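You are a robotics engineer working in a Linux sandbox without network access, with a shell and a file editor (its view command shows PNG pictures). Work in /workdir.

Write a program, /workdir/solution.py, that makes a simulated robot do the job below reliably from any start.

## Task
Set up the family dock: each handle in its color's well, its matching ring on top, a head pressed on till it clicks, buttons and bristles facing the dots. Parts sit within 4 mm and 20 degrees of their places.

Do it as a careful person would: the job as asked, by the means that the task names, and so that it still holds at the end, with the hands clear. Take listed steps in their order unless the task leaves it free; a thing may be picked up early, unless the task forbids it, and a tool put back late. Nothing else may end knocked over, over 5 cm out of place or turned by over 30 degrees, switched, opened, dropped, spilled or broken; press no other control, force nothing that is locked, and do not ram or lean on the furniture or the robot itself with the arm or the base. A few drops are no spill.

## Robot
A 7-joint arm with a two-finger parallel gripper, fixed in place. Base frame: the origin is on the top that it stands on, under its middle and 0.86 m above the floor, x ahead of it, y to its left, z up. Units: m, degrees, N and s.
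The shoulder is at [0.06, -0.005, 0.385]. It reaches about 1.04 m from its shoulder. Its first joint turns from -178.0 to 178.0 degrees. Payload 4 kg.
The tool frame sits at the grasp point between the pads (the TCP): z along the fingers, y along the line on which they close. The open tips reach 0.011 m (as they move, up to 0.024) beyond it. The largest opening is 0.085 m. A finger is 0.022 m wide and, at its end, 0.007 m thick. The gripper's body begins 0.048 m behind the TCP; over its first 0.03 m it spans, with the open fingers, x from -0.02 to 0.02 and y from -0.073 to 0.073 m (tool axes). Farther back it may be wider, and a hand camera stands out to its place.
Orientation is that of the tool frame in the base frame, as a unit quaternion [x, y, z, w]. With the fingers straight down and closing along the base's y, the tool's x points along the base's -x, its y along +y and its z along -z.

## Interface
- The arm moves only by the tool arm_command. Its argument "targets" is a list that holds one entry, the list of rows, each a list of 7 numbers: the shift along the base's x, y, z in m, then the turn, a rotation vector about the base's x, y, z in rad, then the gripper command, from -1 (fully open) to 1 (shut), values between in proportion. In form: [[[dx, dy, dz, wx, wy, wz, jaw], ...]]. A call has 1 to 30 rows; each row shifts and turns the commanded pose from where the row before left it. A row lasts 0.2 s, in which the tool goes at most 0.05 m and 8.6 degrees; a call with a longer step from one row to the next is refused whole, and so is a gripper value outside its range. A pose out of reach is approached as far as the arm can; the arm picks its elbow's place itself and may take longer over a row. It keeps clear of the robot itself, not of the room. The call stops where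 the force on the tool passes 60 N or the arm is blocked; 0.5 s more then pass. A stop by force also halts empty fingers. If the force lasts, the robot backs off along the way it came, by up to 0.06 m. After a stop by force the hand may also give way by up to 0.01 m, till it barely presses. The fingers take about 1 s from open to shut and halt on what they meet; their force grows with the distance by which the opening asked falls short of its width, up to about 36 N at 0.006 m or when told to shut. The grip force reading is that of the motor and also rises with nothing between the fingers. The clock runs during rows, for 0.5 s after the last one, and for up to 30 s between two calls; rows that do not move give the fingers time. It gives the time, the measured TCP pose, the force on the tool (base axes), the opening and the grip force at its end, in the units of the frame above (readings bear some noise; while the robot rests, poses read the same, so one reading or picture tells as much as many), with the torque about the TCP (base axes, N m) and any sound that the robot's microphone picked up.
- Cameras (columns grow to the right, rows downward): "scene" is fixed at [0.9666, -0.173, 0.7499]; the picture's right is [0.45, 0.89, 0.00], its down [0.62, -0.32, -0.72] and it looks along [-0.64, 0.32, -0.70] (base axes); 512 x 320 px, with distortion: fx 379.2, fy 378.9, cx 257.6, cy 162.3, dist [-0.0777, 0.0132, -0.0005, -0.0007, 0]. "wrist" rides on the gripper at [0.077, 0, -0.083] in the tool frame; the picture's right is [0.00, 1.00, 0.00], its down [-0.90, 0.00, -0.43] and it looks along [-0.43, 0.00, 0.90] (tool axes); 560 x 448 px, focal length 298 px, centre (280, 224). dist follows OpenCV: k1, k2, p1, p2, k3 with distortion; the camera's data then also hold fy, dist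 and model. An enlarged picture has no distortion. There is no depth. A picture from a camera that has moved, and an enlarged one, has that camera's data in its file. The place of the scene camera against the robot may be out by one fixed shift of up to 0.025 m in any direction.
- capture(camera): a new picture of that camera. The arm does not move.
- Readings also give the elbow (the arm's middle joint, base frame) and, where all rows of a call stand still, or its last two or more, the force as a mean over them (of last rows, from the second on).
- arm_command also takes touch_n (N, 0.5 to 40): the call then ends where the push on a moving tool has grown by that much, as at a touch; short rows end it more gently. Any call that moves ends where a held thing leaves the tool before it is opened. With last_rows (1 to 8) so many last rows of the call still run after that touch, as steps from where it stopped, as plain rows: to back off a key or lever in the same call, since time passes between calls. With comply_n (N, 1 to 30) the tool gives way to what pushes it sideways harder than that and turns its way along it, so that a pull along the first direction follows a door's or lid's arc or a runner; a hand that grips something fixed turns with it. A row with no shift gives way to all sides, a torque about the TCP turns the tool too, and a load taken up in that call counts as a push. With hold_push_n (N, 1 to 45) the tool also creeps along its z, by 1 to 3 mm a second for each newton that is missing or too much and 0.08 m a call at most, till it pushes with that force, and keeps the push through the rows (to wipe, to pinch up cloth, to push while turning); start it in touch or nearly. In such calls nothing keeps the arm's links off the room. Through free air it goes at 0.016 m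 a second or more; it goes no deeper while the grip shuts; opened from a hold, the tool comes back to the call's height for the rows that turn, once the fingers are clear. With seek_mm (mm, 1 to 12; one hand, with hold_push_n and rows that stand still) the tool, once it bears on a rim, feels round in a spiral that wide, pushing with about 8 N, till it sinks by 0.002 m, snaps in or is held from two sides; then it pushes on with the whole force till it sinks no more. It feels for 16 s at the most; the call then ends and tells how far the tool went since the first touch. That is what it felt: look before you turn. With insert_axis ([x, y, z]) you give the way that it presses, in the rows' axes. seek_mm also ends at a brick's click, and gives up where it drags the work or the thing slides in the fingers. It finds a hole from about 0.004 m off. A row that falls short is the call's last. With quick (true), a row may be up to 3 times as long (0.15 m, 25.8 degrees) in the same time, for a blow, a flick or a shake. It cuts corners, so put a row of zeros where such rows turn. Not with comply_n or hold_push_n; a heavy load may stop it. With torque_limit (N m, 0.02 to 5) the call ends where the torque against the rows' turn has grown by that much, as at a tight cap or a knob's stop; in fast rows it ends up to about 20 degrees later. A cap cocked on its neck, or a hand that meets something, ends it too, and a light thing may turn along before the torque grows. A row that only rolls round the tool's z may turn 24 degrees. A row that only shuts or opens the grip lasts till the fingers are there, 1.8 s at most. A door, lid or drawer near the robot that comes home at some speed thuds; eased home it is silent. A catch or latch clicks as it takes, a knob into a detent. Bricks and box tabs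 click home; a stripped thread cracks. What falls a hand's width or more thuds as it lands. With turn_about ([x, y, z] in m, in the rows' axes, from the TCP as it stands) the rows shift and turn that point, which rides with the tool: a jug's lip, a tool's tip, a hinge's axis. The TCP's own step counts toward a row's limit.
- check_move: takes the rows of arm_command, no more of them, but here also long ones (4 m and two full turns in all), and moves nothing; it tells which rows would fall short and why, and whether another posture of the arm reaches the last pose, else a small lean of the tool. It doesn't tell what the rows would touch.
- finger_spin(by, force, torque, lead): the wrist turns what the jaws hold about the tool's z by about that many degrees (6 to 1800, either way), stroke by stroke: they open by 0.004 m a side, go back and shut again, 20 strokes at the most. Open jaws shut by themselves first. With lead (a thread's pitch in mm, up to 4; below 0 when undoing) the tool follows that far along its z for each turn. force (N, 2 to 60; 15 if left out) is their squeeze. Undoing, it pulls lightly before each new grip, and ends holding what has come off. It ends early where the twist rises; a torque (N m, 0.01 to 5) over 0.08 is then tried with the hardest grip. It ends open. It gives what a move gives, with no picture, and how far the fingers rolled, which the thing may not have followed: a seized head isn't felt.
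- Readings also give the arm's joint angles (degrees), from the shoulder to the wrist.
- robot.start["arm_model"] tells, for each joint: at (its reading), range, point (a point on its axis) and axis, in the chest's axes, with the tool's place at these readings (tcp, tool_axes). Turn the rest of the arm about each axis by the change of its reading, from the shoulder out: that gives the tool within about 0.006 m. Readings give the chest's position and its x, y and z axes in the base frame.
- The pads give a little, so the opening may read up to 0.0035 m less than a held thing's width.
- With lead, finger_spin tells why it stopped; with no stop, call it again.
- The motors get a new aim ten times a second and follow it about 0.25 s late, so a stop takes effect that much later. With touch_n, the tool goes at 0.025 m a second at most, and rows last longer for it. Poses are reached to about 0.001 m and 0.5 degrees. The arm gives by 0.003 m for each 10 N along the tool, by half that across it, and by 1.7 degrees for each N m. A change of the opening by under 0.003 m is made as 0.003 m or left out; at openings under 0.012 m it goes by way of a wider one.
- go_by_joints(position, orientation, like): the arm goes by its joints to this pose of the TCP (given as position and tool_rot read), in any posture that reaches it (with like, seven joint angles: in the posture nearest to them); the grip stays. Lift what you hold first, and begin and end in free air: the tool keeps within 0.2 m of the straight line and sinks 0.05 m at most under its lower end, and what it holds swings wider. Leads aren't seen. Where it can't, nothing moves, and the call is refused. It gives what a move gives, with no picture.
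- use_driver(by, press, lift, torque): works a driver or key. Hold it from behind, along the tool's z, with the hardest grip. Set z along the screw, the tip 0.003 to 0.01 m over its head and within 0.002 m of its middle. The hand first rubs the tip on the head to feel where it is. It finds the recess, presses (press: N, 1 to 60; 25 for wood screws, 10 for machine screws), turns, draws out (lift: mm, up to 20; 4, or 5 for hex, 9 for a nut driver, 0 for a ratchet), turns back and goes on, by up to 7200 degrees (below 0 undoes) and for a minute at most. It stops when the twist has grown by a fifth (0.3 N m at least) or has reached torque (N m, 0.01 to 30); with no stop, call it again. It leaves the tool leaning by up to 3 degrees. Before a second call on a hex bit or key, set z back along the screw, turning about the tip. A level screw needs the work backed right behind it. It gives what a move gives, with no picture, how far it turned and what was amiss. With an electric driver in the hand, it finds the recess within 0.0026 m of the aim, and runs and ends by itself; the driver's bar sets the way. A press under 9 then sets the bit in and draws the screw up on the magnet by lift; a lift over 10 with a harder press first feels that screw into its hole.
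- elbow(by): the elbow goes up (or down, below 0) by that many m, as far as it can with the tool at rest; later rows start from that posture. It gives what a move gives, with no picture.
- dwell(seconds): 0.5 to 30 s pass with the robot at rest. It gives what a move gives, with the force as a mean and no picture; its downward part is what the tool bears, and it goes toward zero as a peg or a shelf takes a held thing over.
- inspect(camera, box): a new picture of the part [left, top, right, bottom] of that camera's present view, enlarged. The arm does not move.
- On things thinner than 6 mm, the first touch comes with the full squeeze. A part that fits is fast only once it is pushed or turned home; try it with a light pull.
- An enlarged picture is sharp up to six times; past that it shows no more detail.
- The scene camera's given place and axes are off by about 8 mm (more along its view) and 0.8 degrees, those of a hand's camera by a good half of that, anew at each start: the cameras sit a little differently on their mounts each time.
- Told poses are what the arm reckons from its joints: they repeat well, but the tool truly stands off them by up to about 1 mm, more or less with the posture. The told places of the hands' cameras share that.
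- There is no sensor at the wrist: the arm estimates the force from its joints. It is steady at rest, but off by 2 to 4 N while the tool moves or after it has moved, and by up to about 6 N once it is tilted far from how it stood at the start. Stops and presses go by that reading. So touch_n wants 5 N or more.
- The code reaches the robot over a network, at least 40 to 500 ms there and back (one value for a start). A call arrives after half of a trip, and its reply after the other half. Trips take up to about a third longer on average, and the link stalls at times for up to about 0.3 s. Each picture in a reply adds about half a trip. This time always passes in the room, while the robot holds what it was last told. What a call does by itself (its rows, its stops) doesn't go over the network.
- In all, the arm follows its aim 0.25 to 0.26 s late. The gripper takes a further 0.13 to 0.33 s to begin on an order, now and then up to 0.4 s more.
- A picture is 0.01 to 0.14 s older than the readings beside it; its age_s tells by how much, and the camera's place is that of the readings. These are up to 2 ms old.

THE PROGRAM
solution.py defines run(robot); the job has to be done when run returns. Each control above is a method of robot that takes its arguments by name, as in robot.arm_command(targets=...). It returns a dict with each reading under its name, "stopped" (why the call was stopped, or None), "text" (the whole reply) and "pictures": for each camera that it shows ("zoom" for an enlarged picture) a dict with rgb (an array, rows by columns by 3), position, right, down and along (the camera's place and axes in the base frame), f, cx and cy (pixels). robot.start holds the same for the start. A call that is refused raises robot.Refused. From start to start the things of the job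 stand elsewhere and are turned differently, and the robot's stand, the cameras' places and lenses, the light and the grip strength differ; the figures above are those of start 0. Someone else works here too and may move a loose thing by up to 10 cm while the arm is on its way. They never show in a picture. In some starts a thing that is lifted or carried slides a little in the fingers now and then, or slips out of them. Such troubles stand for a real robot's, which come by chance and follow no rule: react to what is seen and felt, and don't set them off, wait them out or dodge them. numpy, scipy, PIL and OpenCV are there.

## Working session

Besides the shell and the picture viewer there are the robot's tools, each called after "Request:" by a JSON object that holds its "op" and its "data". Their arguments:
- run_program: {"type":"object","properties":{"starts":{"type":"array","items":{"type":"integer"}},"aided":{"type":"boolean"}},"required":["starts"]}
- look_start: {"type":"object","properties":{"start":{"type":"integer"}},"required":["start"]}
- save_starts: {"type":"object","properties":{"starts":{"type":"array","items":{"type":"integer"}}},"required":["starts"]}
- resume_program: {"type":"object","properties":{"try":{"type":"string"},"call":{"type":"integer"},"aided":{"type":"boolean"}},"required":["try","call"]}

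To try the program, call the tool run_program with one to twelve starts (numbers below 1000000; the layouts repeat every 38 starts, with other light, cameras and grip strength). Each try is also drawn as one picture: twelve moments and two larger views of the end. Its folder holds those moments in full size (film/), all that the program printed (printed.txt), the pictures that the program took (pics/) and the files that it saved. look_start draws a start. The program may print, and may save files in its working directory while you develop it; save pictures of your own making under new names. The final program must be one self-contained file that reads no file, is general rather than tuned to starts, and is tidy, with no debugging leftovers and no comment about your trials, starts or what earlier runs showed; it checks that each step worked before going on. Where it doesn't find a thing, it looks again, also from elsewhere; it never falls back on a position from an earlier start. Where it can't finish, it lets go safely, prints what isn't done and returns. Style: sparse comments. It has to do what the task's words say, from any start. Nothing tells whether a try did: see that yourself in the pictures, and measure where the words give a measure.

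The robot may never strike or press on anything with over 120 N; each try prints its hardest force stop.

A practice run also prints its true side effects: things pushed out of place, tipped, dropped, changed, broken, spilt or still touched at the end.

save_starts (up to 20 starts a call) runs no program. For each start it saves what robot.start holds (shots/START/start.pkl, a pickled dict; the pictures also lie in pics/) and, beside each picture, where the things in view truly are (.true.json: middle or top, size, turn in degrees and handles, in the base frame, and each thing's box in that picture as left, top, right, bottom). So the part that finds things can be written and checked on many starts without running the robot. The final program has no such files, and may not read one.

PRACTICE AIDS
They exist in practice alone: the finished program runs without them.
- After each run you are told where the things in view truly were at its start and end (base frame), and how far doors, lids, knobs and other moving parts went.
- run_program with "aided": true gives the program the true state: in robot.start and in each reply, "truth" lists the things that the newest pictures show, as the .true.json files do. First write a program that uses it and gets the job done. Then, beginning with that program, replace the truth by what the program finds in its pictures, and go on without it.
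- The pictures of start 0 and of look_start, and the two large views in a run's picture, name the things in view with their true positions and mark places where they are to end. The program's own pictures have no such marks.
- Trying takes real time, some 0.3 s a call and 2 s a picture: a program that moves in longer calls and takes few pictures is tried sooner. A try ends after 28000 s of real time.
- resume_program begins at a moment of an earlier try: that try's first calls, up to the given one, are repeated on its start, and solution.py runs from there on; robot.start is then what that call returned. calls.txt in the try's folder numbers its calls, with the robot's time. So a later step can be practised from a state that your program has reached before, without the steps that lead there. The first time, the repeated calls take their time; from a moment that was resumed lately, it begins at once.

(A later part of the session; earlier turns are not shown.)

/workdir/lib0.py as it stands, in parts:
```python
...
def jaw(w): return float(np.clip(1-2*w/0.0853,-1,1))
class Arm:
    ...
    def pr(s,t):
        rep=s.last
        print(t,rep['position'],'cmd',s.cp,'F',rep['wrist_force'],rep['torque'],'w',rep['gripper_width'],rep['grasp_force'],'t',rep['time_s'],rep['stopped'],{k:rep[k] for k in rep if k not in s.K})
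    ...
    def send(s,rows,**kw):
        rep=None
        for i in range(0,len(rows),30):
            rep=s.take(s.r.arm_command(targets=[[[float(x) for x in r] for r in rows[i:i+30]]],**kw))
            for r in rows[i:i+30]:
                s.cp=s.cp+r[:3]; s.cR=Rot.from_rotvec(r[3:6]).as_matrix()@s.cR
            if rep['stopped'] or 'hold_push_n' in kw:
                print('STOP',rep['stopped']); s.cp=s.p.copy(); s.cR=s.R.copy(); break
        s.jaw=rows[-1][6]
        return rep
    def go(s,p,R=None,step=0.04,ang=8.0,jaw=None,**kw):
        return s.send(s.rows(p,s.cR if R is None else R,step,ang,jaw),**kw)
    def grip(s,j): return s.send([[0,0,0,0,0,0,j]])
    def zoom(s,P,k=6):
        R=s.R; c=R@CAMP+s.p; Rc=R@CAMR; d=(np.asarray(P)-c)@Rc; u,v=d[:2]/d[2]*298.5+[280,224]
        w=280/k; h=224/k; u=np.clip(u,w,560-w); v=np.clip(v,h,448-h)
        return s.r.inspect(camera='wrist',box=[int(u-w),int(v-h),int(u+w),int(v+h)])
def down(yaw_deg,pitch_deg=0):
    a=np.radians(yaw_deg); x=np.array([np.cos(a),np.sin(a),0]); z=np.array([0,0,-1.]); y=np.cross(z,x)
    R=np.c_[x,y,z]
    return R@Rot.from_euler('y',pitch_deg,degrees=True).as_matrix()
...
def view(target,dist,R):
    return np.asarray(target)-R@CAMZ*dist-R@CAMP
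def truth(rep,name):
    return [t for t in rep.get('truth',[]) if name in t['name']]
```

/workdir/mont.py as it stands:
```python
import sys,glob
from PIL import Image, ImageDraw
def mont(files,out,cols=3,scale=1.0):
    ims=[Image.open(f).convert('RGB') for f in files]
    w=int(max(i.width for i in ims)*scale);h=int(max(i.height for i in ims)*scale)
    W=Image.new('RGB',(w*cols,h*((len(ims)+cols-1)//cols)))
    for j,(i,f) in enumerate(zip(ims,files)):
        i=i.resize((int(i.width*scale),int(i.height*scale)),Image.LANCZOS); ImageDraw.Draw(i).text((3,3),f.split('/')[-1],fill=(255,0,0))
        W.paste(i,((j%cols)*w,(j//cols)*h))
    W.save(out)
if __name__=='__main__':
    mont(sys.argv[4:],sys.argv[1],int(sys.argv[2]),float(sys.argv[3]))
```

View /workdir/tmp/a.png

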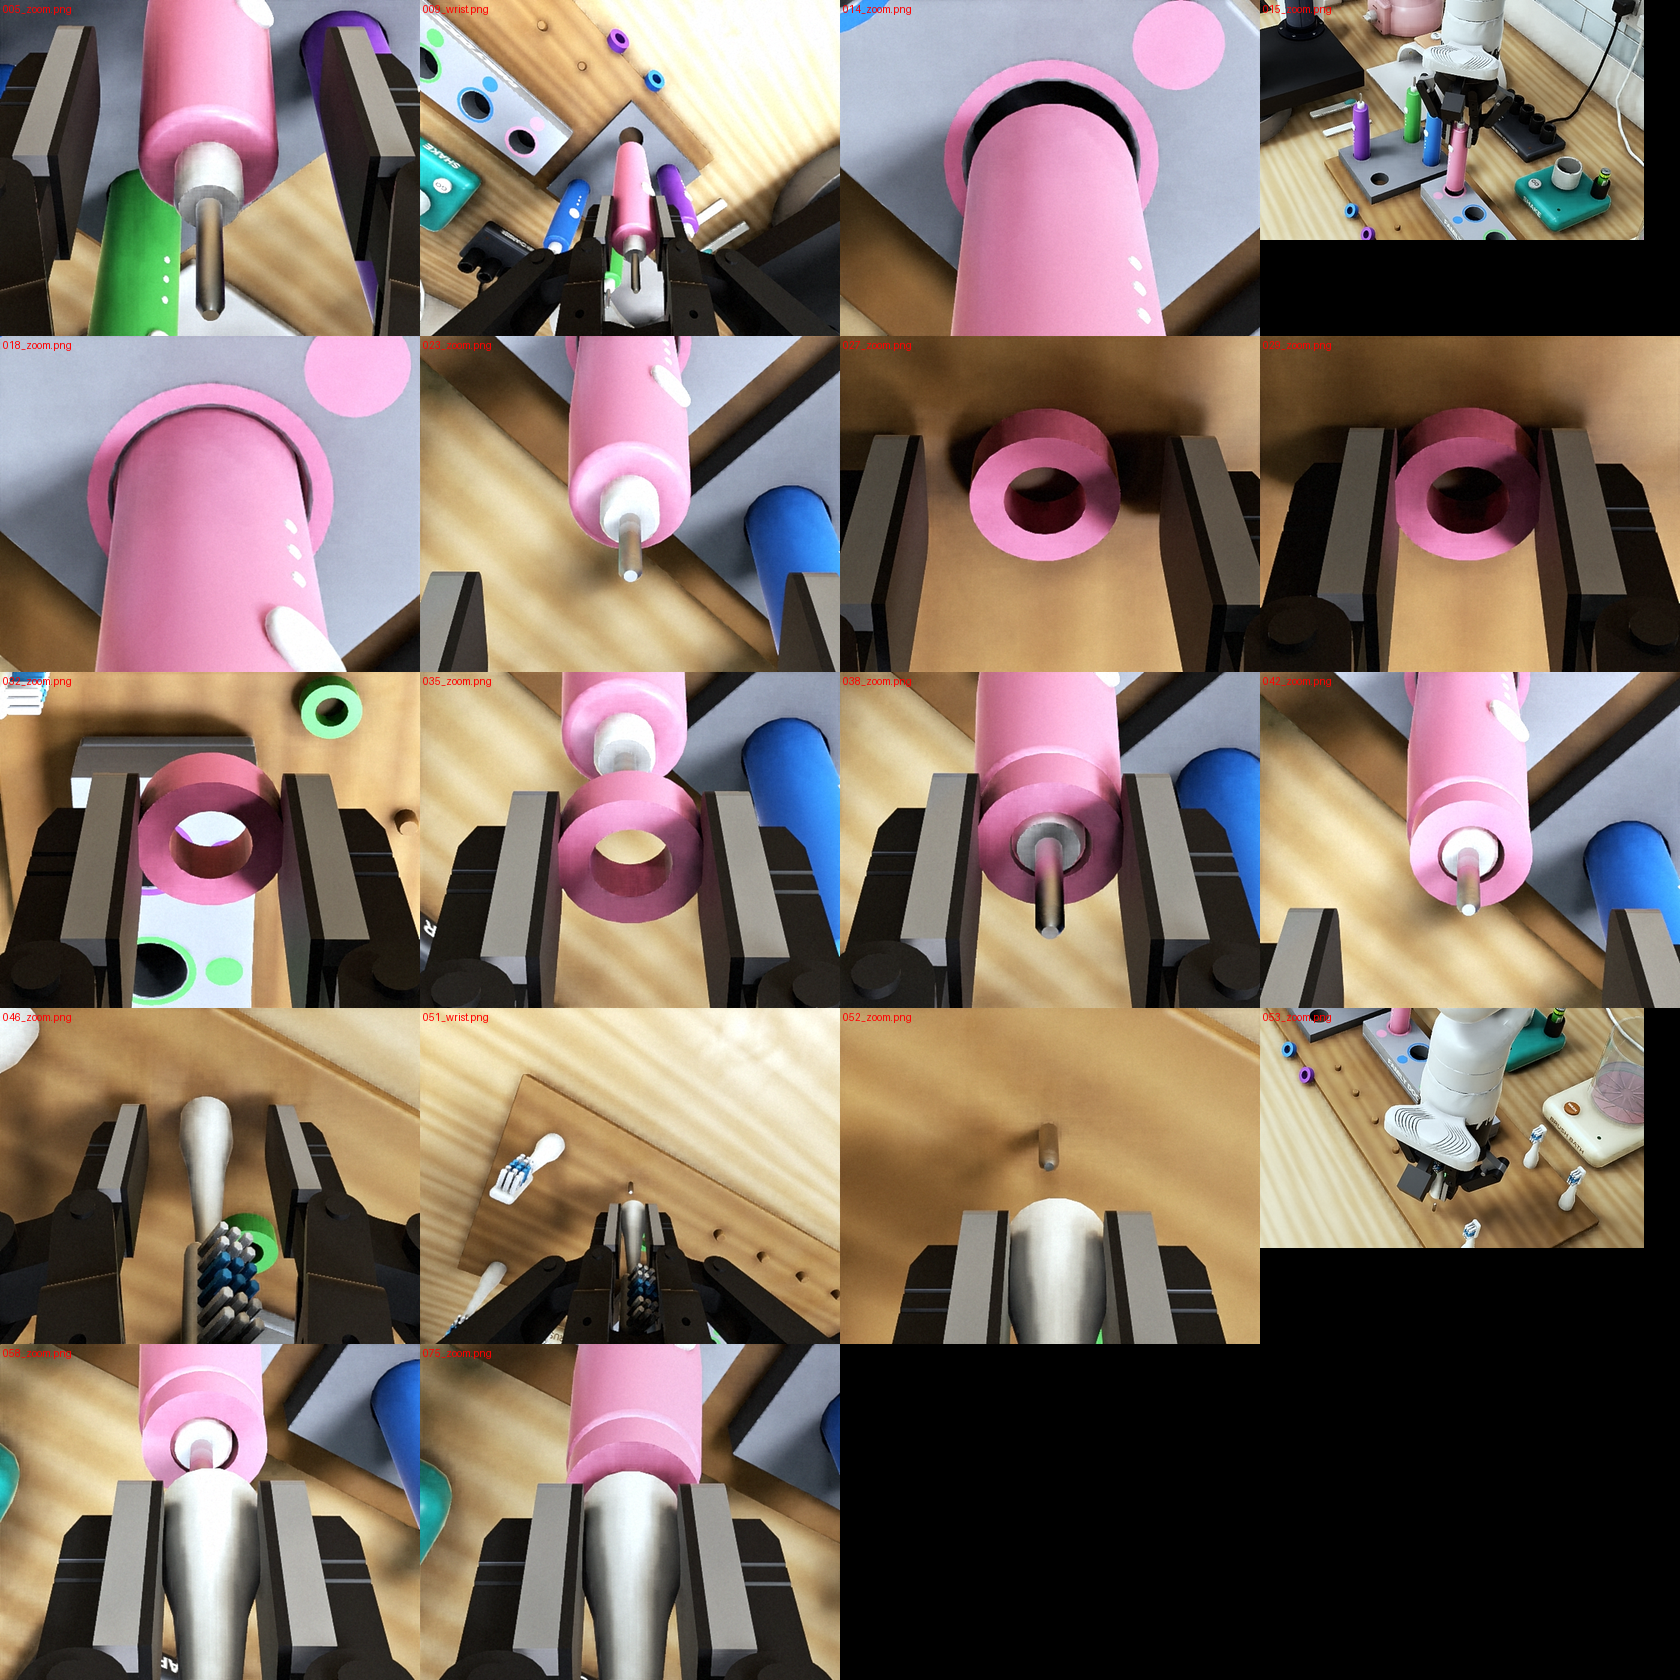

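```bash
cd /workdir; tail -22 runs/008_start0/calls.txt | head -8; cat > ex1.py <<'E'
def run(robot):
    A=Arm(robot); Z=np.array([0,0,1.])
    A.cp=np.array([0.396,0.2353,0.169]); A.jaw=1
    for i in range(14):
        A.go(A.cp-0.002*Z,step=0.002); A.pr('down')
        if A.last['wrist_force'][2]>48 or A.last['stopped']: break
    r=A.zoom(A.p-0.03*Z,4); print(truth(r,'head')[0],truth(r,'pink'))
    print(A.last['text'])
    A.go([0.396,0.2353,0.18],step=0.004); A.pr('up')
    A.grip(jaw(0.036)); A.pr('open')
    A.go([0.396,0.2353,0.26]);
    r=A.zoom([0.396,0.2353,0.16],4); print(truth(r,'head')[0],truth(r,'pink'))
    A.go([0.396,0.1,0.28],down(270,-20),jaw=-1)
    R=down(270,-64.5); A.go(view([0.396,0.2353,0.16],0.22,R),R)
    r=A.zoom([0.396,0.2353,0.15],6); print(truth(r,'head')[0],truth(r,'pink'))
    r=A.zoom([0.396,0.2353,0.18],3)
E
cat lib0.py ex1.py > solution.py
```

```text
43 47.8 s capture
44 47.9 s inspect
45 48.0 s inspect
46 49.6 s arm_command
47 51.5 s arm_command
48 52.7 s arm_command
49 52.8 s inspect
50 53.8 s arm_command
```

Request:
{"op": "resume_program", "data": {"try": "008_start0", "call": 63, "aided": true}}

```text
start 0: the program ran to its end; ended at 84 s after 18 calls; force stops 0; side effects: none; picture: runs/009_start0/film.png
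truly, at the start (base frame, m): pink brush handle middle [0.31, 0.15, 0.084], turned 0.0 degrees; pink marker ring middle [0.689, 0.215, 0.016], turned -45.0 degrees; blue brush handle middle [0.31, 0.245, 0.084], turned 0.0 degrees; blue marker ring middle [0.335, 0.088, 0.01], turned 128.0 degrees; green brush handle middle [0.245, 0.245, 0.084], turned 0.0 degrees; green marker ring middle [0.611, 0.167, 0.016], turned 127.0 degrees; purple brush handle middle [0.245, 0.15, 0.084], turned 0.0 degrees; purple marker ring middle [0.391, 0.089, 0.011], turned 170.0 degrees; new brush head middle [0.65, 0.128, 0.05], turned 0.0 degrees; new brush head middle [0.715, 0.128, 0.05], turned 0.0 degrees; new brush head middle [0.65, 0.272, 0.05], turned 0.0 degrees; new brush head middle [0.715, 0.272, 0.05], turned 0.0 degrees
truly, at the end (base frame, m): pink brush handle middle [0.396, 0.235, 0.094], turned 4.0 degrees; pink marker ring middle [0.396, 0.235, 0.144], turned -85.0 degrees; blue brush handle middle [0.31, 0.245, 0.084], turned 0.0 degrees; blue marker ring middle [0.335, 0.088, 0.01], turned 127.0 degrees; green brush handle middle [0.245, 0.245, 0.084], turned 0.0 degrees; green marker ring middle [0.611, 0.167, 0.016], turned 127.0 degrees; purple marker ring middle [0.391, 0.089, 0.011], turned 167.0 degrees; new brush head middle [0.396, 0.233, 0.186], turned 8.0 degrees; new brush head middle [0.715, 0.127, 0.05], turned 0.0 degrees; new brush head middle [0.65, 0.271, 0.05], turned 0.0 degrees; new brush head middle [0.715, 0.271, 0.05], turned 0.0 degrees; toothbrush parts board middle [0.48, 0.195, 0.015], turned 0.0 degrees; family dock middle [0.48, 0.228, 0.028], turned 0.0 degrees; shaker start key middle [0.435, 0.36, 0.035], slid to -0.0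 (shut 0.0, open 0.003); shaker cradle middle [0.452, 0.405, 0.049], turned to -0.0 degrees (shut 0.0, open 8.0); polish shaker middle [0.46, 0.398, 0.03], turned 0.0 degrees
truly, parts that move: shaker start key slides from 0 (shut) to 3 (open) mm: -0 at the start, -0 to -0 on the way, -0 at the end; shaker cradle turns from 0 (shut) to 8 (open) degrees: -0 at the start, -0 to -0 on the way, -0 at the end; brush washer key slides from 0 (shut) to 3 (open) mm: -0 at the start, -0 to -0 on the way, -0 at the end
.1749] cmd [0.396  0.2353 0.157 ] F [-3.5, -2.8, 37.4] [-0.1, 0.24, 0.02] w 0.0148 36.1 t 72.2 None {}
down [0.4003, 0.2383, 0.1747] cmd [0.396  0.2353 0.155 ] F [-3.8, -3.0, 41.3] [-0.14, 0.29, 0.02] w 0.0148 35.8 t 73.2 None {}
down [0.4002, 0.2383, 0.1746] cmd [0.396  0.2353 0.153 ] F [-4.0, -3.3, 45.2] [-0.16, 0.26, 0.02] w 0.0148 35.9 t 74.1 None {}
down [0.4003, 0.2385, 0.1745] cmd [0.396  0.2353 0.151 ] F [-4.6, -3.9, 49.3] [-0.18, 0.3, 0.01] w 0.0148 35.8 t 75.1 None {}
{'name': 'new brush head', 'centre': [0.4, 0.237, 0.186], 'size': [0.016, 0.02, 0.075], 'yaw': 6.0, 'tilt': 0, 'foot_top_z': [0.148, 0.223]} [{'name': 'pink brush handle', 'centre': [0.399, 0.238, 0.094], 'size': [0.027, 0.027, 0.144], 'yaw': 3.0, 'tilt': 2, 'foot_top_z': [0.021, 0.166]}, {'name': 'pink marker ring', 'centre': [0.4, 0.239, 0.144], 'size': [0.022, 0.022, 0.008], 'yaw': -87.0, 'tilt': 2, 'foot_top_z': [0.139, 0.148]}]
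time_s: 75.1
position: [0.4003, 0.2385, 0.1745]
tool_rot: [0.866, -0.5, 0.001, -0.005]
wrist_force: [-4.6, -3.9, 49.3]
torque: [-0.18, 0.3, 0.01]
gripper_width: 0.0148
grasp_force: 35.8
joint angles: [38.5, 32.7, 5.3, 111.5, -5.2, 35.4, -89.9]
elbow: [0.2421, 0.1378, 0.7378]
joints allow a turn about the tool's z of: [140.0, -330.0]
chest position: [-0.0002, 0.0, 0.3847]
chest axes: [[1.0, 0.0, 0.0007], [0.0, 1.0, 0.0004], [-0.0007, -0.0004, 1.0]]
up [0.3953, 0.235, 0.179] cmd [0.396  0.2353 0.18  ] F [-0.4, -0.4, -1.6] [0.1, 0.04, -0.18] w 0.0148 35.7 t 77.4 None {}
open [0.3954, 0.2351, 0.1791] cmd [0.396  0.2353 0.18  ] F [-0.5, -0.5, -0.6] [0.07, 0.08, -0.18] w 0.0361 0.1 t 78.8 None {}
{'name': 'new brush head', 'centre': [0.396, 0.233, 0.186], 'size': [0.016, 0.02, 0.075], 'yaw': 8.0, 'tilt': 1, 'foot_top_z': [0.148, 0.224]} [{'name': 'pink brush handle', 'centre': [0.396, 0.235, 0.094], 'size': [0.027, 0.027, 0.144], 'yaw': 4.0, 'tilt': 0, 'foot_top_z': [0.022, 0.166]}, {'name': 'pink marker ring', 'centre': [0.396, 0.235, 0.144], 'size': [0.022, 0.022, 0.008], 'yaw': -85.0, 'tilt': 0, 'foot_top_z': [0.14, 0.148]}]
{'name': 'new brush head', 'centre': [0.396, 0.233, 0.186], 'size': [0.016, 0.02, 0.075], 'yaw': 8.0, 'tilt': 1, 'foot_top_z': [0.148, 0.224]} [{'name': 'pink brush handle', 'centre': [0.396, 0.235, 0.094], 'size': [0.027, 0.027, 0.144], 'yaw': 4.0, 'tilt': 0, 'foot_top_z': [0.022, 0.166]}, {'name': 'pink marker ring', 'centre': [0.396, 0.235, 0.144], 'size': [0.022, 0.022, 0.008], 'yaw': -85.0, 'tilt': 0, 'foot_top_z': [0.14, 0.148]}]
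```

```bash
cd /workdir; D=$(ls -d runs/* | tail -1); cut -c1-330 $D/printed.txt | head -16; python3 mont.py tmp/a.png 4 0.75 $(ls $D/pics/*zoom.png | tail -n 4)
```

```text
down [0.3975, 0.2364, 0.177] cmd [0.396  0.2353 0.167 ] F [-2.2, -2.1, 21.7] [0.03, 0.16, 0.01] w 0.0148 36.0 t 67.4 None {'heard': 'snap'}
down [0.398, 0.2367, 0.177] cmd [0.396  0.2353 0.165 ] F [-2.5, -2.3, 25.2] [-0.01, 0.19, -0.01] w 0.0148 36.2 t 68.3 None {}
down [0.3984, 0.2371, 0.1771] cmd [0.396  0.2353 0.163 ] F [-2.6, -2.8, 28.9] [-0.02, 0.15, -0.02] w 0.0148 36.1 t 69.3 None {}
down [0.3989, 0.2374, 0.1768] cmd [0.396  0.2353 0.161 ] F [-2.9, -3.1, 32.4] [-0.05, 0.17, -0.04] w 0.0148 35.7 t 70.3 None {}
down [0.3989, 0.2375, 0.1749] cmd [0.396  0.2353 0.159 ] F [-3.1, -2.7, 33.2] [-0.03, 0.22, 0.01] w 0.0148 35.3 t 71.2 None {}
down [0.3994, 0.2378, 0.1749] cmd [0.396  0.2353 0.157 ] F [-3.5, -2.8, 37.4] [-0.1, 0.24, 0.02] w 0.0148 36.1 t 72.2 None {}
down [0.4003, 0.2383, 0.1747] cmd [0.396  0.2353 0.155 ] F [-3.8, -3.0, 41.3] [-0.14, 0.29, 0.02] w 0.0148 35.8 t 73.2 None {}
down [0.4002, 0.2383, 0.1746] cmd [0.396  0.2353 0.153 ] F [-4.0, -3.3, 45.2] [-0.16, 0.26, 0.02] w 0.0148 35.9 t 74.1 None {}
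down [0.4003, 0.2385, 0.1745] cmd [0.396  0.2353 0.151 ] F [-4.6, -3.9, 49.3] [-0.18, 0.3, 0.01] w 0.0148 35.8 t 75.1 None {}
{'name': 'new brush head', 'centre': [0.4, 0.237, 0.186], 'size': [0.016, 0.02, 0.075], 'yaw': 6.0, 'tilt': 0, 'foot_top_z': [0.148, 0.223]} [{'name': 'pink brush handle', 'centre': [0.399, 0.238, 0.094], 'size': [0.027, 0.027, 0.144], 'yaw': 3.0, 'tilt': 2, 'foot_top_z': [0.021, 0.166]}, {'name': 'pink marker ring', 'centre': [
time_s: 75.1
position: [0.4003, 0.2385, 0.1745]
tool_rot: [0.866, -0.5, 0.001, -0.005]
wrist_force: [-4.6, -3.9, 49.3]
torque: [-0.18, 0.3, 0.01]
gripper_width: 0.0148
```

View /workdir/tmp/a.png

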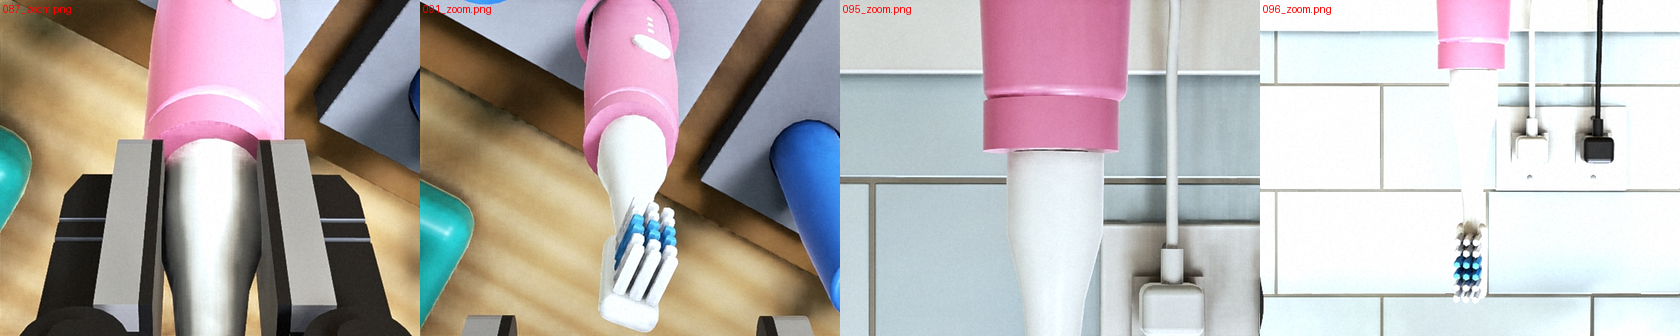

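```bash
cd /workdir; cat > ex2.py <<'E'
Z=np.array([0,0,1.])
HP={'pink':(-170,-45),'blue':(-170,50),'green':(-235,50),'purple':(-235,-45)}
def run(robot):
    A=Arm(robot)
    t=[t for t in robot.start['truth'] if 'handle' in t['name']][0]
    yaw=t['yaw']; B=Rot.from_euler('z',yaw,degrees=True).as_matrix()
    o=np.array([*t['centre'][:2],0])-B@np.array([*HP[t['name'].split()[0]],0])/1e3
    known={}
    def see(tag,cam='wrist',rep=None):
        r=rep or robot.capture(camera=cam)
        for t in r['truth']:
            if 'yaw' not in t or not any(k in t['name'] for k in ('handle','ring','dock','board')): continue
            n=t['name']; c=np.array(t['centre'])
            if n in known and np.linalg.norm(known[n]['centre']-c)>0.003 and n.split()[0] not in tag:
                print('MOVED',tag,n,(B.T@(np.array(known[n]['centre'])-o)*1e3).round(),'->',(B.T@(c-o)*1e3).round(),t['tilt'],t['yaw']-yaw)
            known[n]=t
        return r
    def rel(tag,name,r):
        ts=truth(r,name)
        if not ts: print(tag,'unseen'); return None
        t=min(ts,key=lambda t:np.linalg.norm(t['centre']-A.p))
        print(tag,name,(A.R.T@(t['centre']-A.p)*1e3).round(),'brd',(B.T@(t['centre']-o)*1e3).round(),'tilt',t['tilt'],'yaw',t['yaw']-yaw,'w',A.last['gripper_width'])
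        return t
    def W(x,y,z): return o+B@np.array([x,y,z])/1e3
    see('start',rep=robot.start)
    A.go([*A.p[:2],0.33]); A.go(W(-50,0,330),down(yaw+200+30,0)); A.go(W(-50,0,330),down(yaw+270,0)); see('over')
    wells={c:W(-84+56*i,40.3,0) for i,c in enumerate(HP)}
    for c in HP:
        R=down(yaw+315,0); t=known[c+' brush handle']; H=np.array([*t['centre'][:2],0])
        A.go(H+0.22*Z,R,jaw=jaw(0.045)); see('hover'); t=known[c+' brush handle']; H=np.array([*t['centre'][:2],0])
        if t['tilt']>5: continue
        A.go(H+0.22*Z,R); A.go(H+0.125*Z,step=0.02); A.grip(1); A.go(H+0.31*Z,step=0.03); rel('lifted',c+' brush',see(c))
        A.go(wells[c]+0.31*Z); A.go(wells[c]+0.175*Z); rel('over',c+' brush',see(c))
        if A.last['gripper_width']>0.01: A.go(wells[c]+0.12*Z,step=0.004,touch_n=8)
        A.grip(jaw(0.04)); A.go(wells[c]+0.22*Z); rel('placed',c+' brush',see(c))
    for c in HP:
        t=known.get(c+' marker ring')
        if not t or t['tilt'] not in (0,180): continue
        G=np.array(t['centre']); b=B.T@(G-o)
        if np.hypot(G[0]-0.06,G[1])>0.72 or (abs(b[0])<0.13 and b[1]>-0.035) or abs(b[0])>0.14 and abs(b[1])>0.03 and b[0]>0: continue
        R=down(yaw+270,0)
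        A.go([*G[:2],0.24],R,jaw=jaw(0.036)); see('hover'); t=known[c+' marker ring']
        if np.linalg.norm(t['centre']-G)>0.003: continue
        A.go(G+0.023*Z,step=0.02,touch_n=10); A.grip(1); A.go([*G[:2],0.24]); rel('lifted',c+' marker',see(c))
        A.go(wells[c]+0.24*Z,down(yaw+315,0)); A.go(wells[c]+0.2*Z); rel('over',c+' marker',see(c))
        if A.last['gripper_width']>0.01: A.go(wells[c]+0.16*Z,step=0.004,touch_n=8)
        A.grip(jaw(0.036)); A.go(wells[c]+0.24*Z); rel('placed',c+' marker',see(c))
    for c,h in zip(HP,[(170,-67),(235,-67),(170,77),(235,77)]):
        D=W(*h,0)
        if np.hypot(D[0]-0.06,D[1])>0.725: continue
        R=down(yaw+300,0)
        A.go(D+0.28*Z,R,jaw=jaw(0.036)); A.go(D+0.16*Z); r=see('hover')
        print('heads',[(B.T@(t['centre']-o)*1e3).round().tolist() for t in truth(r,'head')])
        A.go(D+0.042*Z,step=0.02,touch_n=10); A.grip(1); A.go(D+0.28*Z); rel('lifted','head',see(c))
        A.go(wells[c]+0.28*Z); A.go(wells[c]+0.2*Z); rel('over','head',see(c))
        if A.last['gripper_width']>0.01:
            for i in range(25):
                A.go(A.cp-0.003*Z,step=0.003)
                print('  ',A.last['position'][2],A.last['wrist_force'][2],end='')
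                if 'heard' in A.last or A.last['wrist_force'][2]>42 or A.p[2]<0.172: break
            print(A.last.get('heard'))
            A.go([*wells[c][:2],A.p[2]+0.001])
        A.grip(jaw(0.036)); A.go(wells[c]+0.28*Z); rel('placed','head',see(c))
    see('end','scene')
E
cat lib0.py ex2.py | sed "s/print('STOP',rep\['stopped'\]); /print('STOP',rep['stopped'][:70],s.p) if 'as was asked' not in rep['stopped'] else 0; /" > solution.py
```

```text
(no output)
```

Request:
{"op": "run_program", "data": {"starts": [3,7,8,13,21,23,24,25,27,33,35,36], "aided": true}}

```text
start 3: the program ran to its end; ended at 184 s after 144 calls; force stops 0; side effects: none; picture: runs/010_start3/film.png
truly, at the start (base frame, m): pink brush handle middle [0.31, 0.2, 0.084], turned 0.0 degrees; pink marker ring middle [0.645, 0.236, 0.016], turned 121.0 degrees; blue brush handle middle [0.31, 0.295, 0.084], turned 0.0 degrees; blue marker ring middle [0.397, 0.165, 0.016], turned 162.0 degrees; green brush handle middle [0.245, 0.295, 0.084], turned 0.0 degrees; green marker ring middle [0.591, 0.166, 0.016], turned -16.0 degrees; purple brush handle middle [0.245, 0.2, 0.084], turned 0.0 degrees; new brush head middle [0.65, 0.178, 0.05], turned 0.0 degrees; new brush head middle [0.715, 0.178, 0.05], turned 0.0 degrees; new brush head middle [0.65, 0.322, 0.05], turned 0.0 degrees; new brush head middle [0.715, 0.322, 0.05], turned 0.0 degrees; family dock middle [0.48, 0.278, 0.028], turned 0.0 degrees; toothbrush parts board middle [0.48, 0.245, 0.015], turned 0.0 degrees
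truly, at the end (base frame, m): pink brush handle middle [0.31, 0.2, 0.084], turned 0.0 degrees; pink marker ring middle [0.645, 0.236, 0.016], turned 121.0 degrees; blue brush handle middle [0.31, 0.295, 0.084], turned 0.0 degrees; blue marker ring middle [0.397, 0.165, 0.016], turned 162.0 degrees; green brush handle middle [0.245, 0.295, 0.084], turned 0.0 degrees; green marker ring middle [0.591, 0.166, 0.016], turned -16.0 degrees; purple brush handle middle [0.245, 0.2, 0.084], turned 0.0 degrees; purple marker ring middle [0.354, 0.191, 0.016], turned 10.0 degrees; new brush head middle [0.65, 0.178, 0.05], turned 0.0 degrees; new brush head middle [0.715, 0.178, 0.05], turned 0.0 degrees; new brush head middle [0.65, 0.322, 0.05], turned 0.0 degrees; new brush head middle [0.715, 0.322, 0.05], turned 0.0 degrees; gel nail swatch middle [0.14, 0.222, 0.004], turned 90.0 degrees; gel nail swatch middle [0.08, 0.222, 0.004], turned 90.0 degrees; nail lamp timer key middle [0.062, 0.448, 0.086], slid to -0.0 (shut 0.0, open 0.003); charger switch middle [0.26, 0.465, 0.027], turned to -0.0 degrees (shut 0.0, open 50.0)
truly, parts that move: shaker start key slides from 0 (shut) to 3 (open) mm: -0 at the start, -0 to -0 on the way, -0 at the end; shaker cradle turns from 0 (shut) to 8 (open) degrees: -0 at the start, -0 to -0 on the way, -0 at the end; nail lamp timer key slides from 0 (shut) to 3 (open) mm: -0 at the start, -0 to -0 on the way, -0 at the end; charger switch turns from 0 (shut) to 50 (open) degrees: -0 at the start, -0 to -0 on the way, -0 at the end
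. 149.] brd [-170.   50.   84.] tilt 0 yaw 0.0 w 0.0399
lifted green brush [-34. -53. 240.] brd [-235.   50.   84.] tilt 0 yaw 0.0 w 0.0
over green brush [-75. 150. 103.] brd [-235.   50.   84.] tilt 0 yaw 0.0 w 0.0
placed green brush [-75. 151. 149.] brd [-235.   50.   84.] tilt 0 yaw 0.0 w 0.0399
lifted purple brush [ -25. -105.  334.] brd [-235.  -45.   84.] tilt 0 yaw 0.0 w 0.0
over purple brush [  1. 126. 196.] brd [-235.  -45.   84.] tilt 0 yaw 0.0 w 0.0
placed purple brush [  1. 127. 241.] brd [-235.  -45.   84.] tilt 0 yaw 0.0 w 0.0399
lifted pink marker [-169. -114.  333.] brd [165.  -9.  16.] tilt 0 yaw 121.0 w 0.0
over pink marker [  51. -440.  296.] brd [165.  -9.  16.] tilt 0 yaw 121.0 w 0.0
placed pink marker [  52. -438.  337.] brd [165.  -9.  16.] tilt 0 yaw 121.0 w 0.036
lifted blue marker [-168. -113.  423.] brd [-83. -80.  16.] tilt 0 yaw 162.0 w 0.0
over blue marker [  77. -125.  382.] brd [-83. -80.  16.] tilt 0 yaw 162.0 w 0.0
placed blue marker [  78. -126.  423.] brd [-83. -80.  16.] tilt 0 yaw 162.0 w 0.036
lifted green marker [-167. -116.  422.] brd [111. -79.  16.] tilt 0 yaw -16.0 w 0.0
over green marker [  95. -262.  385.] brd [111. -79.  16.] tilt 0 yaw -16.0 w 0.0
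placed green marker [  97. -262.  424.] brd [111. -79.  16.] tilt 0 yaw -16.0 w 0.036
lifted purple marker [-167. -116.  250.] brd [-126.  -54.   16.] tilt 0 yaw 10.0 w 0.0
over purple marker [ 27.  21. 207.] brd [-126.  -54.   16.] tilt 0 yaw 10.0 w 0.0
placed purple marker [ 27.  22. 247.] brd [-126.  -54.   16.] tilt 0 yaw 10.0 w 0.036
heads [[170.0, -67.0, 50.0], [235.0, -67.0, 50.0], [170.0, 77.0, 50.0], [235.0, 77.0, 50.0]]
lifted head [ -82. -188.  278.] brd [170. -67.  50.] tilt 0 yaw 0.0 w 0.0
over head [  -5. -456.  202.] brd [170. -67.  50.] tilt 0 yaw 0.0 w 0.0
placed head [  -6. -454.  283.] brd [170. -67.  50.] tilt 0 yaw 0.0 w 0.036
heads [[170.0, -67.0, 50.0], [235.0, -67.0, 50.0], [170.0, 77.0, 50.0], [235.0, 77.0, 50.0]]
lifted head [ -63. -183.  277.] brd [170. -67.  50.] tilt 0 yaw 0.0 w 0.0
over head [  13. -458.  201.] brd [170. -67.  50.] tilt 0 yaw 0.0 w 0.0
placed head [  13. -456.  283.] brd [170. -67.  50.] tilt 0 yaw 0.0 w 0.036
heads [[170.0, -67.0, 50.0], [235.0, -67.0, 50.0], [170.0, 77.0, 50.0], [235.0, 77.0, 50.0]]
lifted head [ -71. -248.  278.] brd [170.  77.  50.] tilt 0 yaw 0.0 w 0.0
over head [  18. -403.  200.] brd [170. -67.  50.] tilt 0 yaw 0.0 w 0.0
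placed head [  20. -401.  281.] brd [170. -67.  50.] tilt 0 yaw 0.0 w 0.036

start 7: the program ran to its end; ended at 196 s after 132 calls; force stops 0; side effects: none; picture: runs/010_start7/film.png
truly, at the start (base frame, m): pink brush handle middle [0.31, 0.2, 0.084], turned 0.0 degrees; pink marker ring middle [0.7, 0.25, 0.016], turned 1.0 degrees; blue brush handle middle [0.31, 0.295, 0.084], turned 0.0 degrees; blue marker ring middle [0.507, 0.215, 0.016], turned -130.0 degrees; green brush handle middle [0.245, 0.295, 0.084], turned 0.0 degrees; green marker ring middle [0.372, 0.183, 0.016], turned 82.0 degrees; purple brush handle middle [0.245, 0.2, 0.084], turned 0.0 degrees; new brush head middle [0.65, 0.177, 0.05], turned 0.0 degrees; new brush head middle [0.715, 0.177, 0.05], turned 0.0 degrees; new brush head middle [0.65, 0.321, 0.05], turned 0.0 degrees; new brush head middle [0.715, 0.321, 0.05], turned 0.0 degrees; family dock middle [0.48, 0.278, 0.028], turned 0.0 degrees; toothbrush parts board middle [0.48, 0.245, 0.015], turned 0.0 degrees
truly, at the end (base frame, m): pink brush handle middle [0.31, 0.2, 0.084], turned 0.0 degrees; pink marker ring middle [0.7, 0.25, 0.016], turned 1.0 degrees; blue brush handle middle [0.31, 0.295, 0.084], turned 0.0 degrees; blue marker ring middle [0.507, 0.215, 0.016], turned -130.0 degrees; green brush handle middle [0.245, 0.295, 0.084], turned 0.0 degrees; green marker ring middle [0.372, 0.183, 0.016], turned 82.0 degrees; purple brush handle middle [0.245, 0.2, 0.084], turned 0.0 degrees; purple marker ring middle [0.19, 0.23, 0.004], turned 117.0 degrees; new brush head middle [0.65, 0.177, 0.05], turned 0.0 degrees; new brush head middle [0.715, 0.177, 0.05], turned 0.0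 degrees; new brush head middle [0.65, 0.321, 0.05], turned 0.0 degrees; new brush head middle [0.715, 0.321, 0.05], turned 0.0 degrees; nail lamp timer key middle [0.062, 0.448, 0.086], slid to -0.0 (shut 0.0, open 0.003); nail lamp middle [0.09, 0.433, 0.042], turned 0.0 degrees; gauze box middle [0.514, 0.577, 0.543], turned -8.0 degrees; charger switch middle [0.26, 0.465, 0.027], turned to -0.0 degrees (shut 0.0, open 50.0)
truly, parts that move: shaker start key slides from 0 (shut) to 3 (open) mm: -0 at the start, -0 to -0 on the way, -0 at the end; shaker cradle turns from 0 (shut) to 8 (open) degrees: -0 at the start, -0 to -0 on the way, -0 at the end; nail lamp timer key slides from 0 (shut) to 3 (open) mm: -0 at the start, -0 to -0 on the way, -0 at the end; brush washer key slides from 0 (shut) to 3 (open) mm: -0 at the start, -0 to -0 on the way, -0 at the end; wax warmer lid turns from 0 (shut) to 105 (open) degrees: -0 at the start, -0 to -0 on the way, -0 at the end; charger switch turns from 0 (shut) to 50 (open) degrees: -0 at the start, -0 to -0 on the way, -0 at the end
ink brush [ 23.  97. 149.] brd [-170.  -45.   84.] tilt 0 yaw 0.0 w 0.04
lifted blue brush [-47.  -1. 241.] brd [-170.   50.   84.] tilt 0 yaw 0.0 w 0.0
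over blue brush [-67.  84. 104.] brd [-170.   50.   84.] tilt 0 yaw 0.0 w 0.0
placed blue brush [-66.  84. 150.] brd [-170.   50.   84.] tilt 0 yaw 0.0 w 0.04
lifted green brush [-34. -54. 241.] brd [-235.   50.   84.] tilt 0 yaw 0.0 w 0.0
over green brush [-75. 150. 102.] brd [-235.   50.   84.] tilt 0 yaw 0.0 w 0.0
placed green brush [-75. 151. 149.] brd [-235.   50.   84.] tilt 0 yaw 0.0 w 0.04
lifted purple brush [ -25. -106.  335.] brd [-235.  -45.   84.] tilt 0 yaw 0.0 w 0.0
over purple brush [  1. 125. 196.] brd [-235.  -45.   84.] tilt 0 yaw 0.0 w 0.0
placed purple brush [  1. 126. 242.] brd [-235.  -45.   84.] tilt 0 yaw 0.0 w 0.04
lifted pink marker [-170. -116.  331.] brd [220.   5.  16.] tilt 0 yaw 1.0 w 0.0
over pink marker [  46. -496.  298.] brd [220.   5.  16.] tilt 0 yaw 1.0 w 0.0
placed pink marker [  47. -494.  339.] brd [220.   5.  16.] tilt 0 yaw 1.0 w 0.036
lifted green marker [-169. -113.  432.] brd [-108.  -62.   16.] tilt 0 yaw 82.0 w 0.0
over green marker [ 46. -49. 390.] brd [-108.  -62.   16.] tilt 0 yaw 82.0 w 0.0
placed green marker [ 47. -49. 431.] brd [-108.  -62.   16.] tilt 0 yaw 82.0 w 0.036
lifted purple marker [-128.  -99.  443.] brd [-290.  -15.    4.] tilt 0 yaw 117.0 w 0.0
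over purple marker [-34. 167. 398.] brd [-290.  -15.    4.] tilt 0 yaw 117.0 w 0.0
placed purple marker [-32. 167. 439.] brd [-290.  -15.    4.] tilt 0 yaw 117.0 w 0.036
heads [[170.0, -68.0, 50.0], [235.0, -68.0, 50.0], [170.0, 76.0, 50.0], [235.0, 76.0, 50.0]]
lifted head [  67. -279.  402.] brd [170. -68.  50.] tilt 0 yaw 0.0 w 0.0
over head [  58. -535.  327.] brd [170.  76.  50.] tilt 0 yaw 0.0 w 0.0
placed head [  58. -535.  406.] brd [170.  76.  50.] tilt 0 yaw 0.0 w 0.036
heads [[170.0, -68.0, 50.0], [235.0, -68.0, 50.0], [170.0, 76.0, 50.0], [235.0, 76.0, 50.0]]
lifted head [  87. -271.  402.] brd [170. -68.  50.] tilt 0 yaw 0.0 w 0.0
over head [  79. -538.  326.] brd [170.  76.  50.] tilt 0 yaw 0.0 w 0.0
placed head [  79. -537.  406.] brd [170.  76.  50.] tilt 0 yaw 0.0 w 0.036
heads [[170.0, -68.0, 50.0], [235.0, -68.0, 50.0], [170.0, 76.0, 50.0], [235.0, 76.0, 50.0]]
lifted head [  93. -336.  402.] brd [170.  76.  50.] tilt 0 yaw 0.0 w 0.0
over head [  72. -482.  326.] brd [170.  76.  50.] tilt 0 yaw 0.0 w 0.0
placed head [  72. -480.  406.] brd [170.  76.  50.] tilt 0 yaw 0.0 w 0.036

start 8: the program ran to its end; ended at 133 s after 108 calls; force stops 0; side effects: none; picture: runs/010_start8/film.png
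truly, at the start (base frame, m): pink brush handle middle [0.31, 0.2, 0.084], turned 0.0 degrees; pink marker ring middle [0.457, 0.217, 0.016], turned -149.0 degrees; blue brush handle middle [0.31, 0.295, 0.084], turned 0.0 degrees; blue marker ring middle [0.322, 0.34, 0.016], turned -61.0 degrees; green brush handle middle [0.245, 0.295, 0.084], turned 0.0 degrees; green marker ring middle [0.478, 0.358, 0.004], turned 19.0 degrees; purple brush handle middle [0.245, 0.2, 0.084], turned 0.0 degrees; purple marker ring middle [0.359, 0.217, 0.016], turned 60.0 degrees; new brush head middle [0.65, 0.177, 0.05], turned 0.0 degrees; new brush head middle [0.715, 0.177, 0.05], turned 0.0 degrees; new brush head middle [0.65, 0.321, 0.05], turned 0.0 degrees; new brush head middle [0.715, 0.321, 0.05], turned 0.0 degrees; family dock middle [0.48, 0.278, 0.028], turned 0.0 degrees; toothbrush parts board middle [0.48, 0.245, 0.015], turned 0.0 degrees; shaker start key middle [0.435, 0.41, 0.035], slid to -0.0 (shut 0.0, open 0.003); shaker cradle middle [0.452, 0.455, 0.049], turned to -0.0 degrees (shut 0.0, open 8.0)
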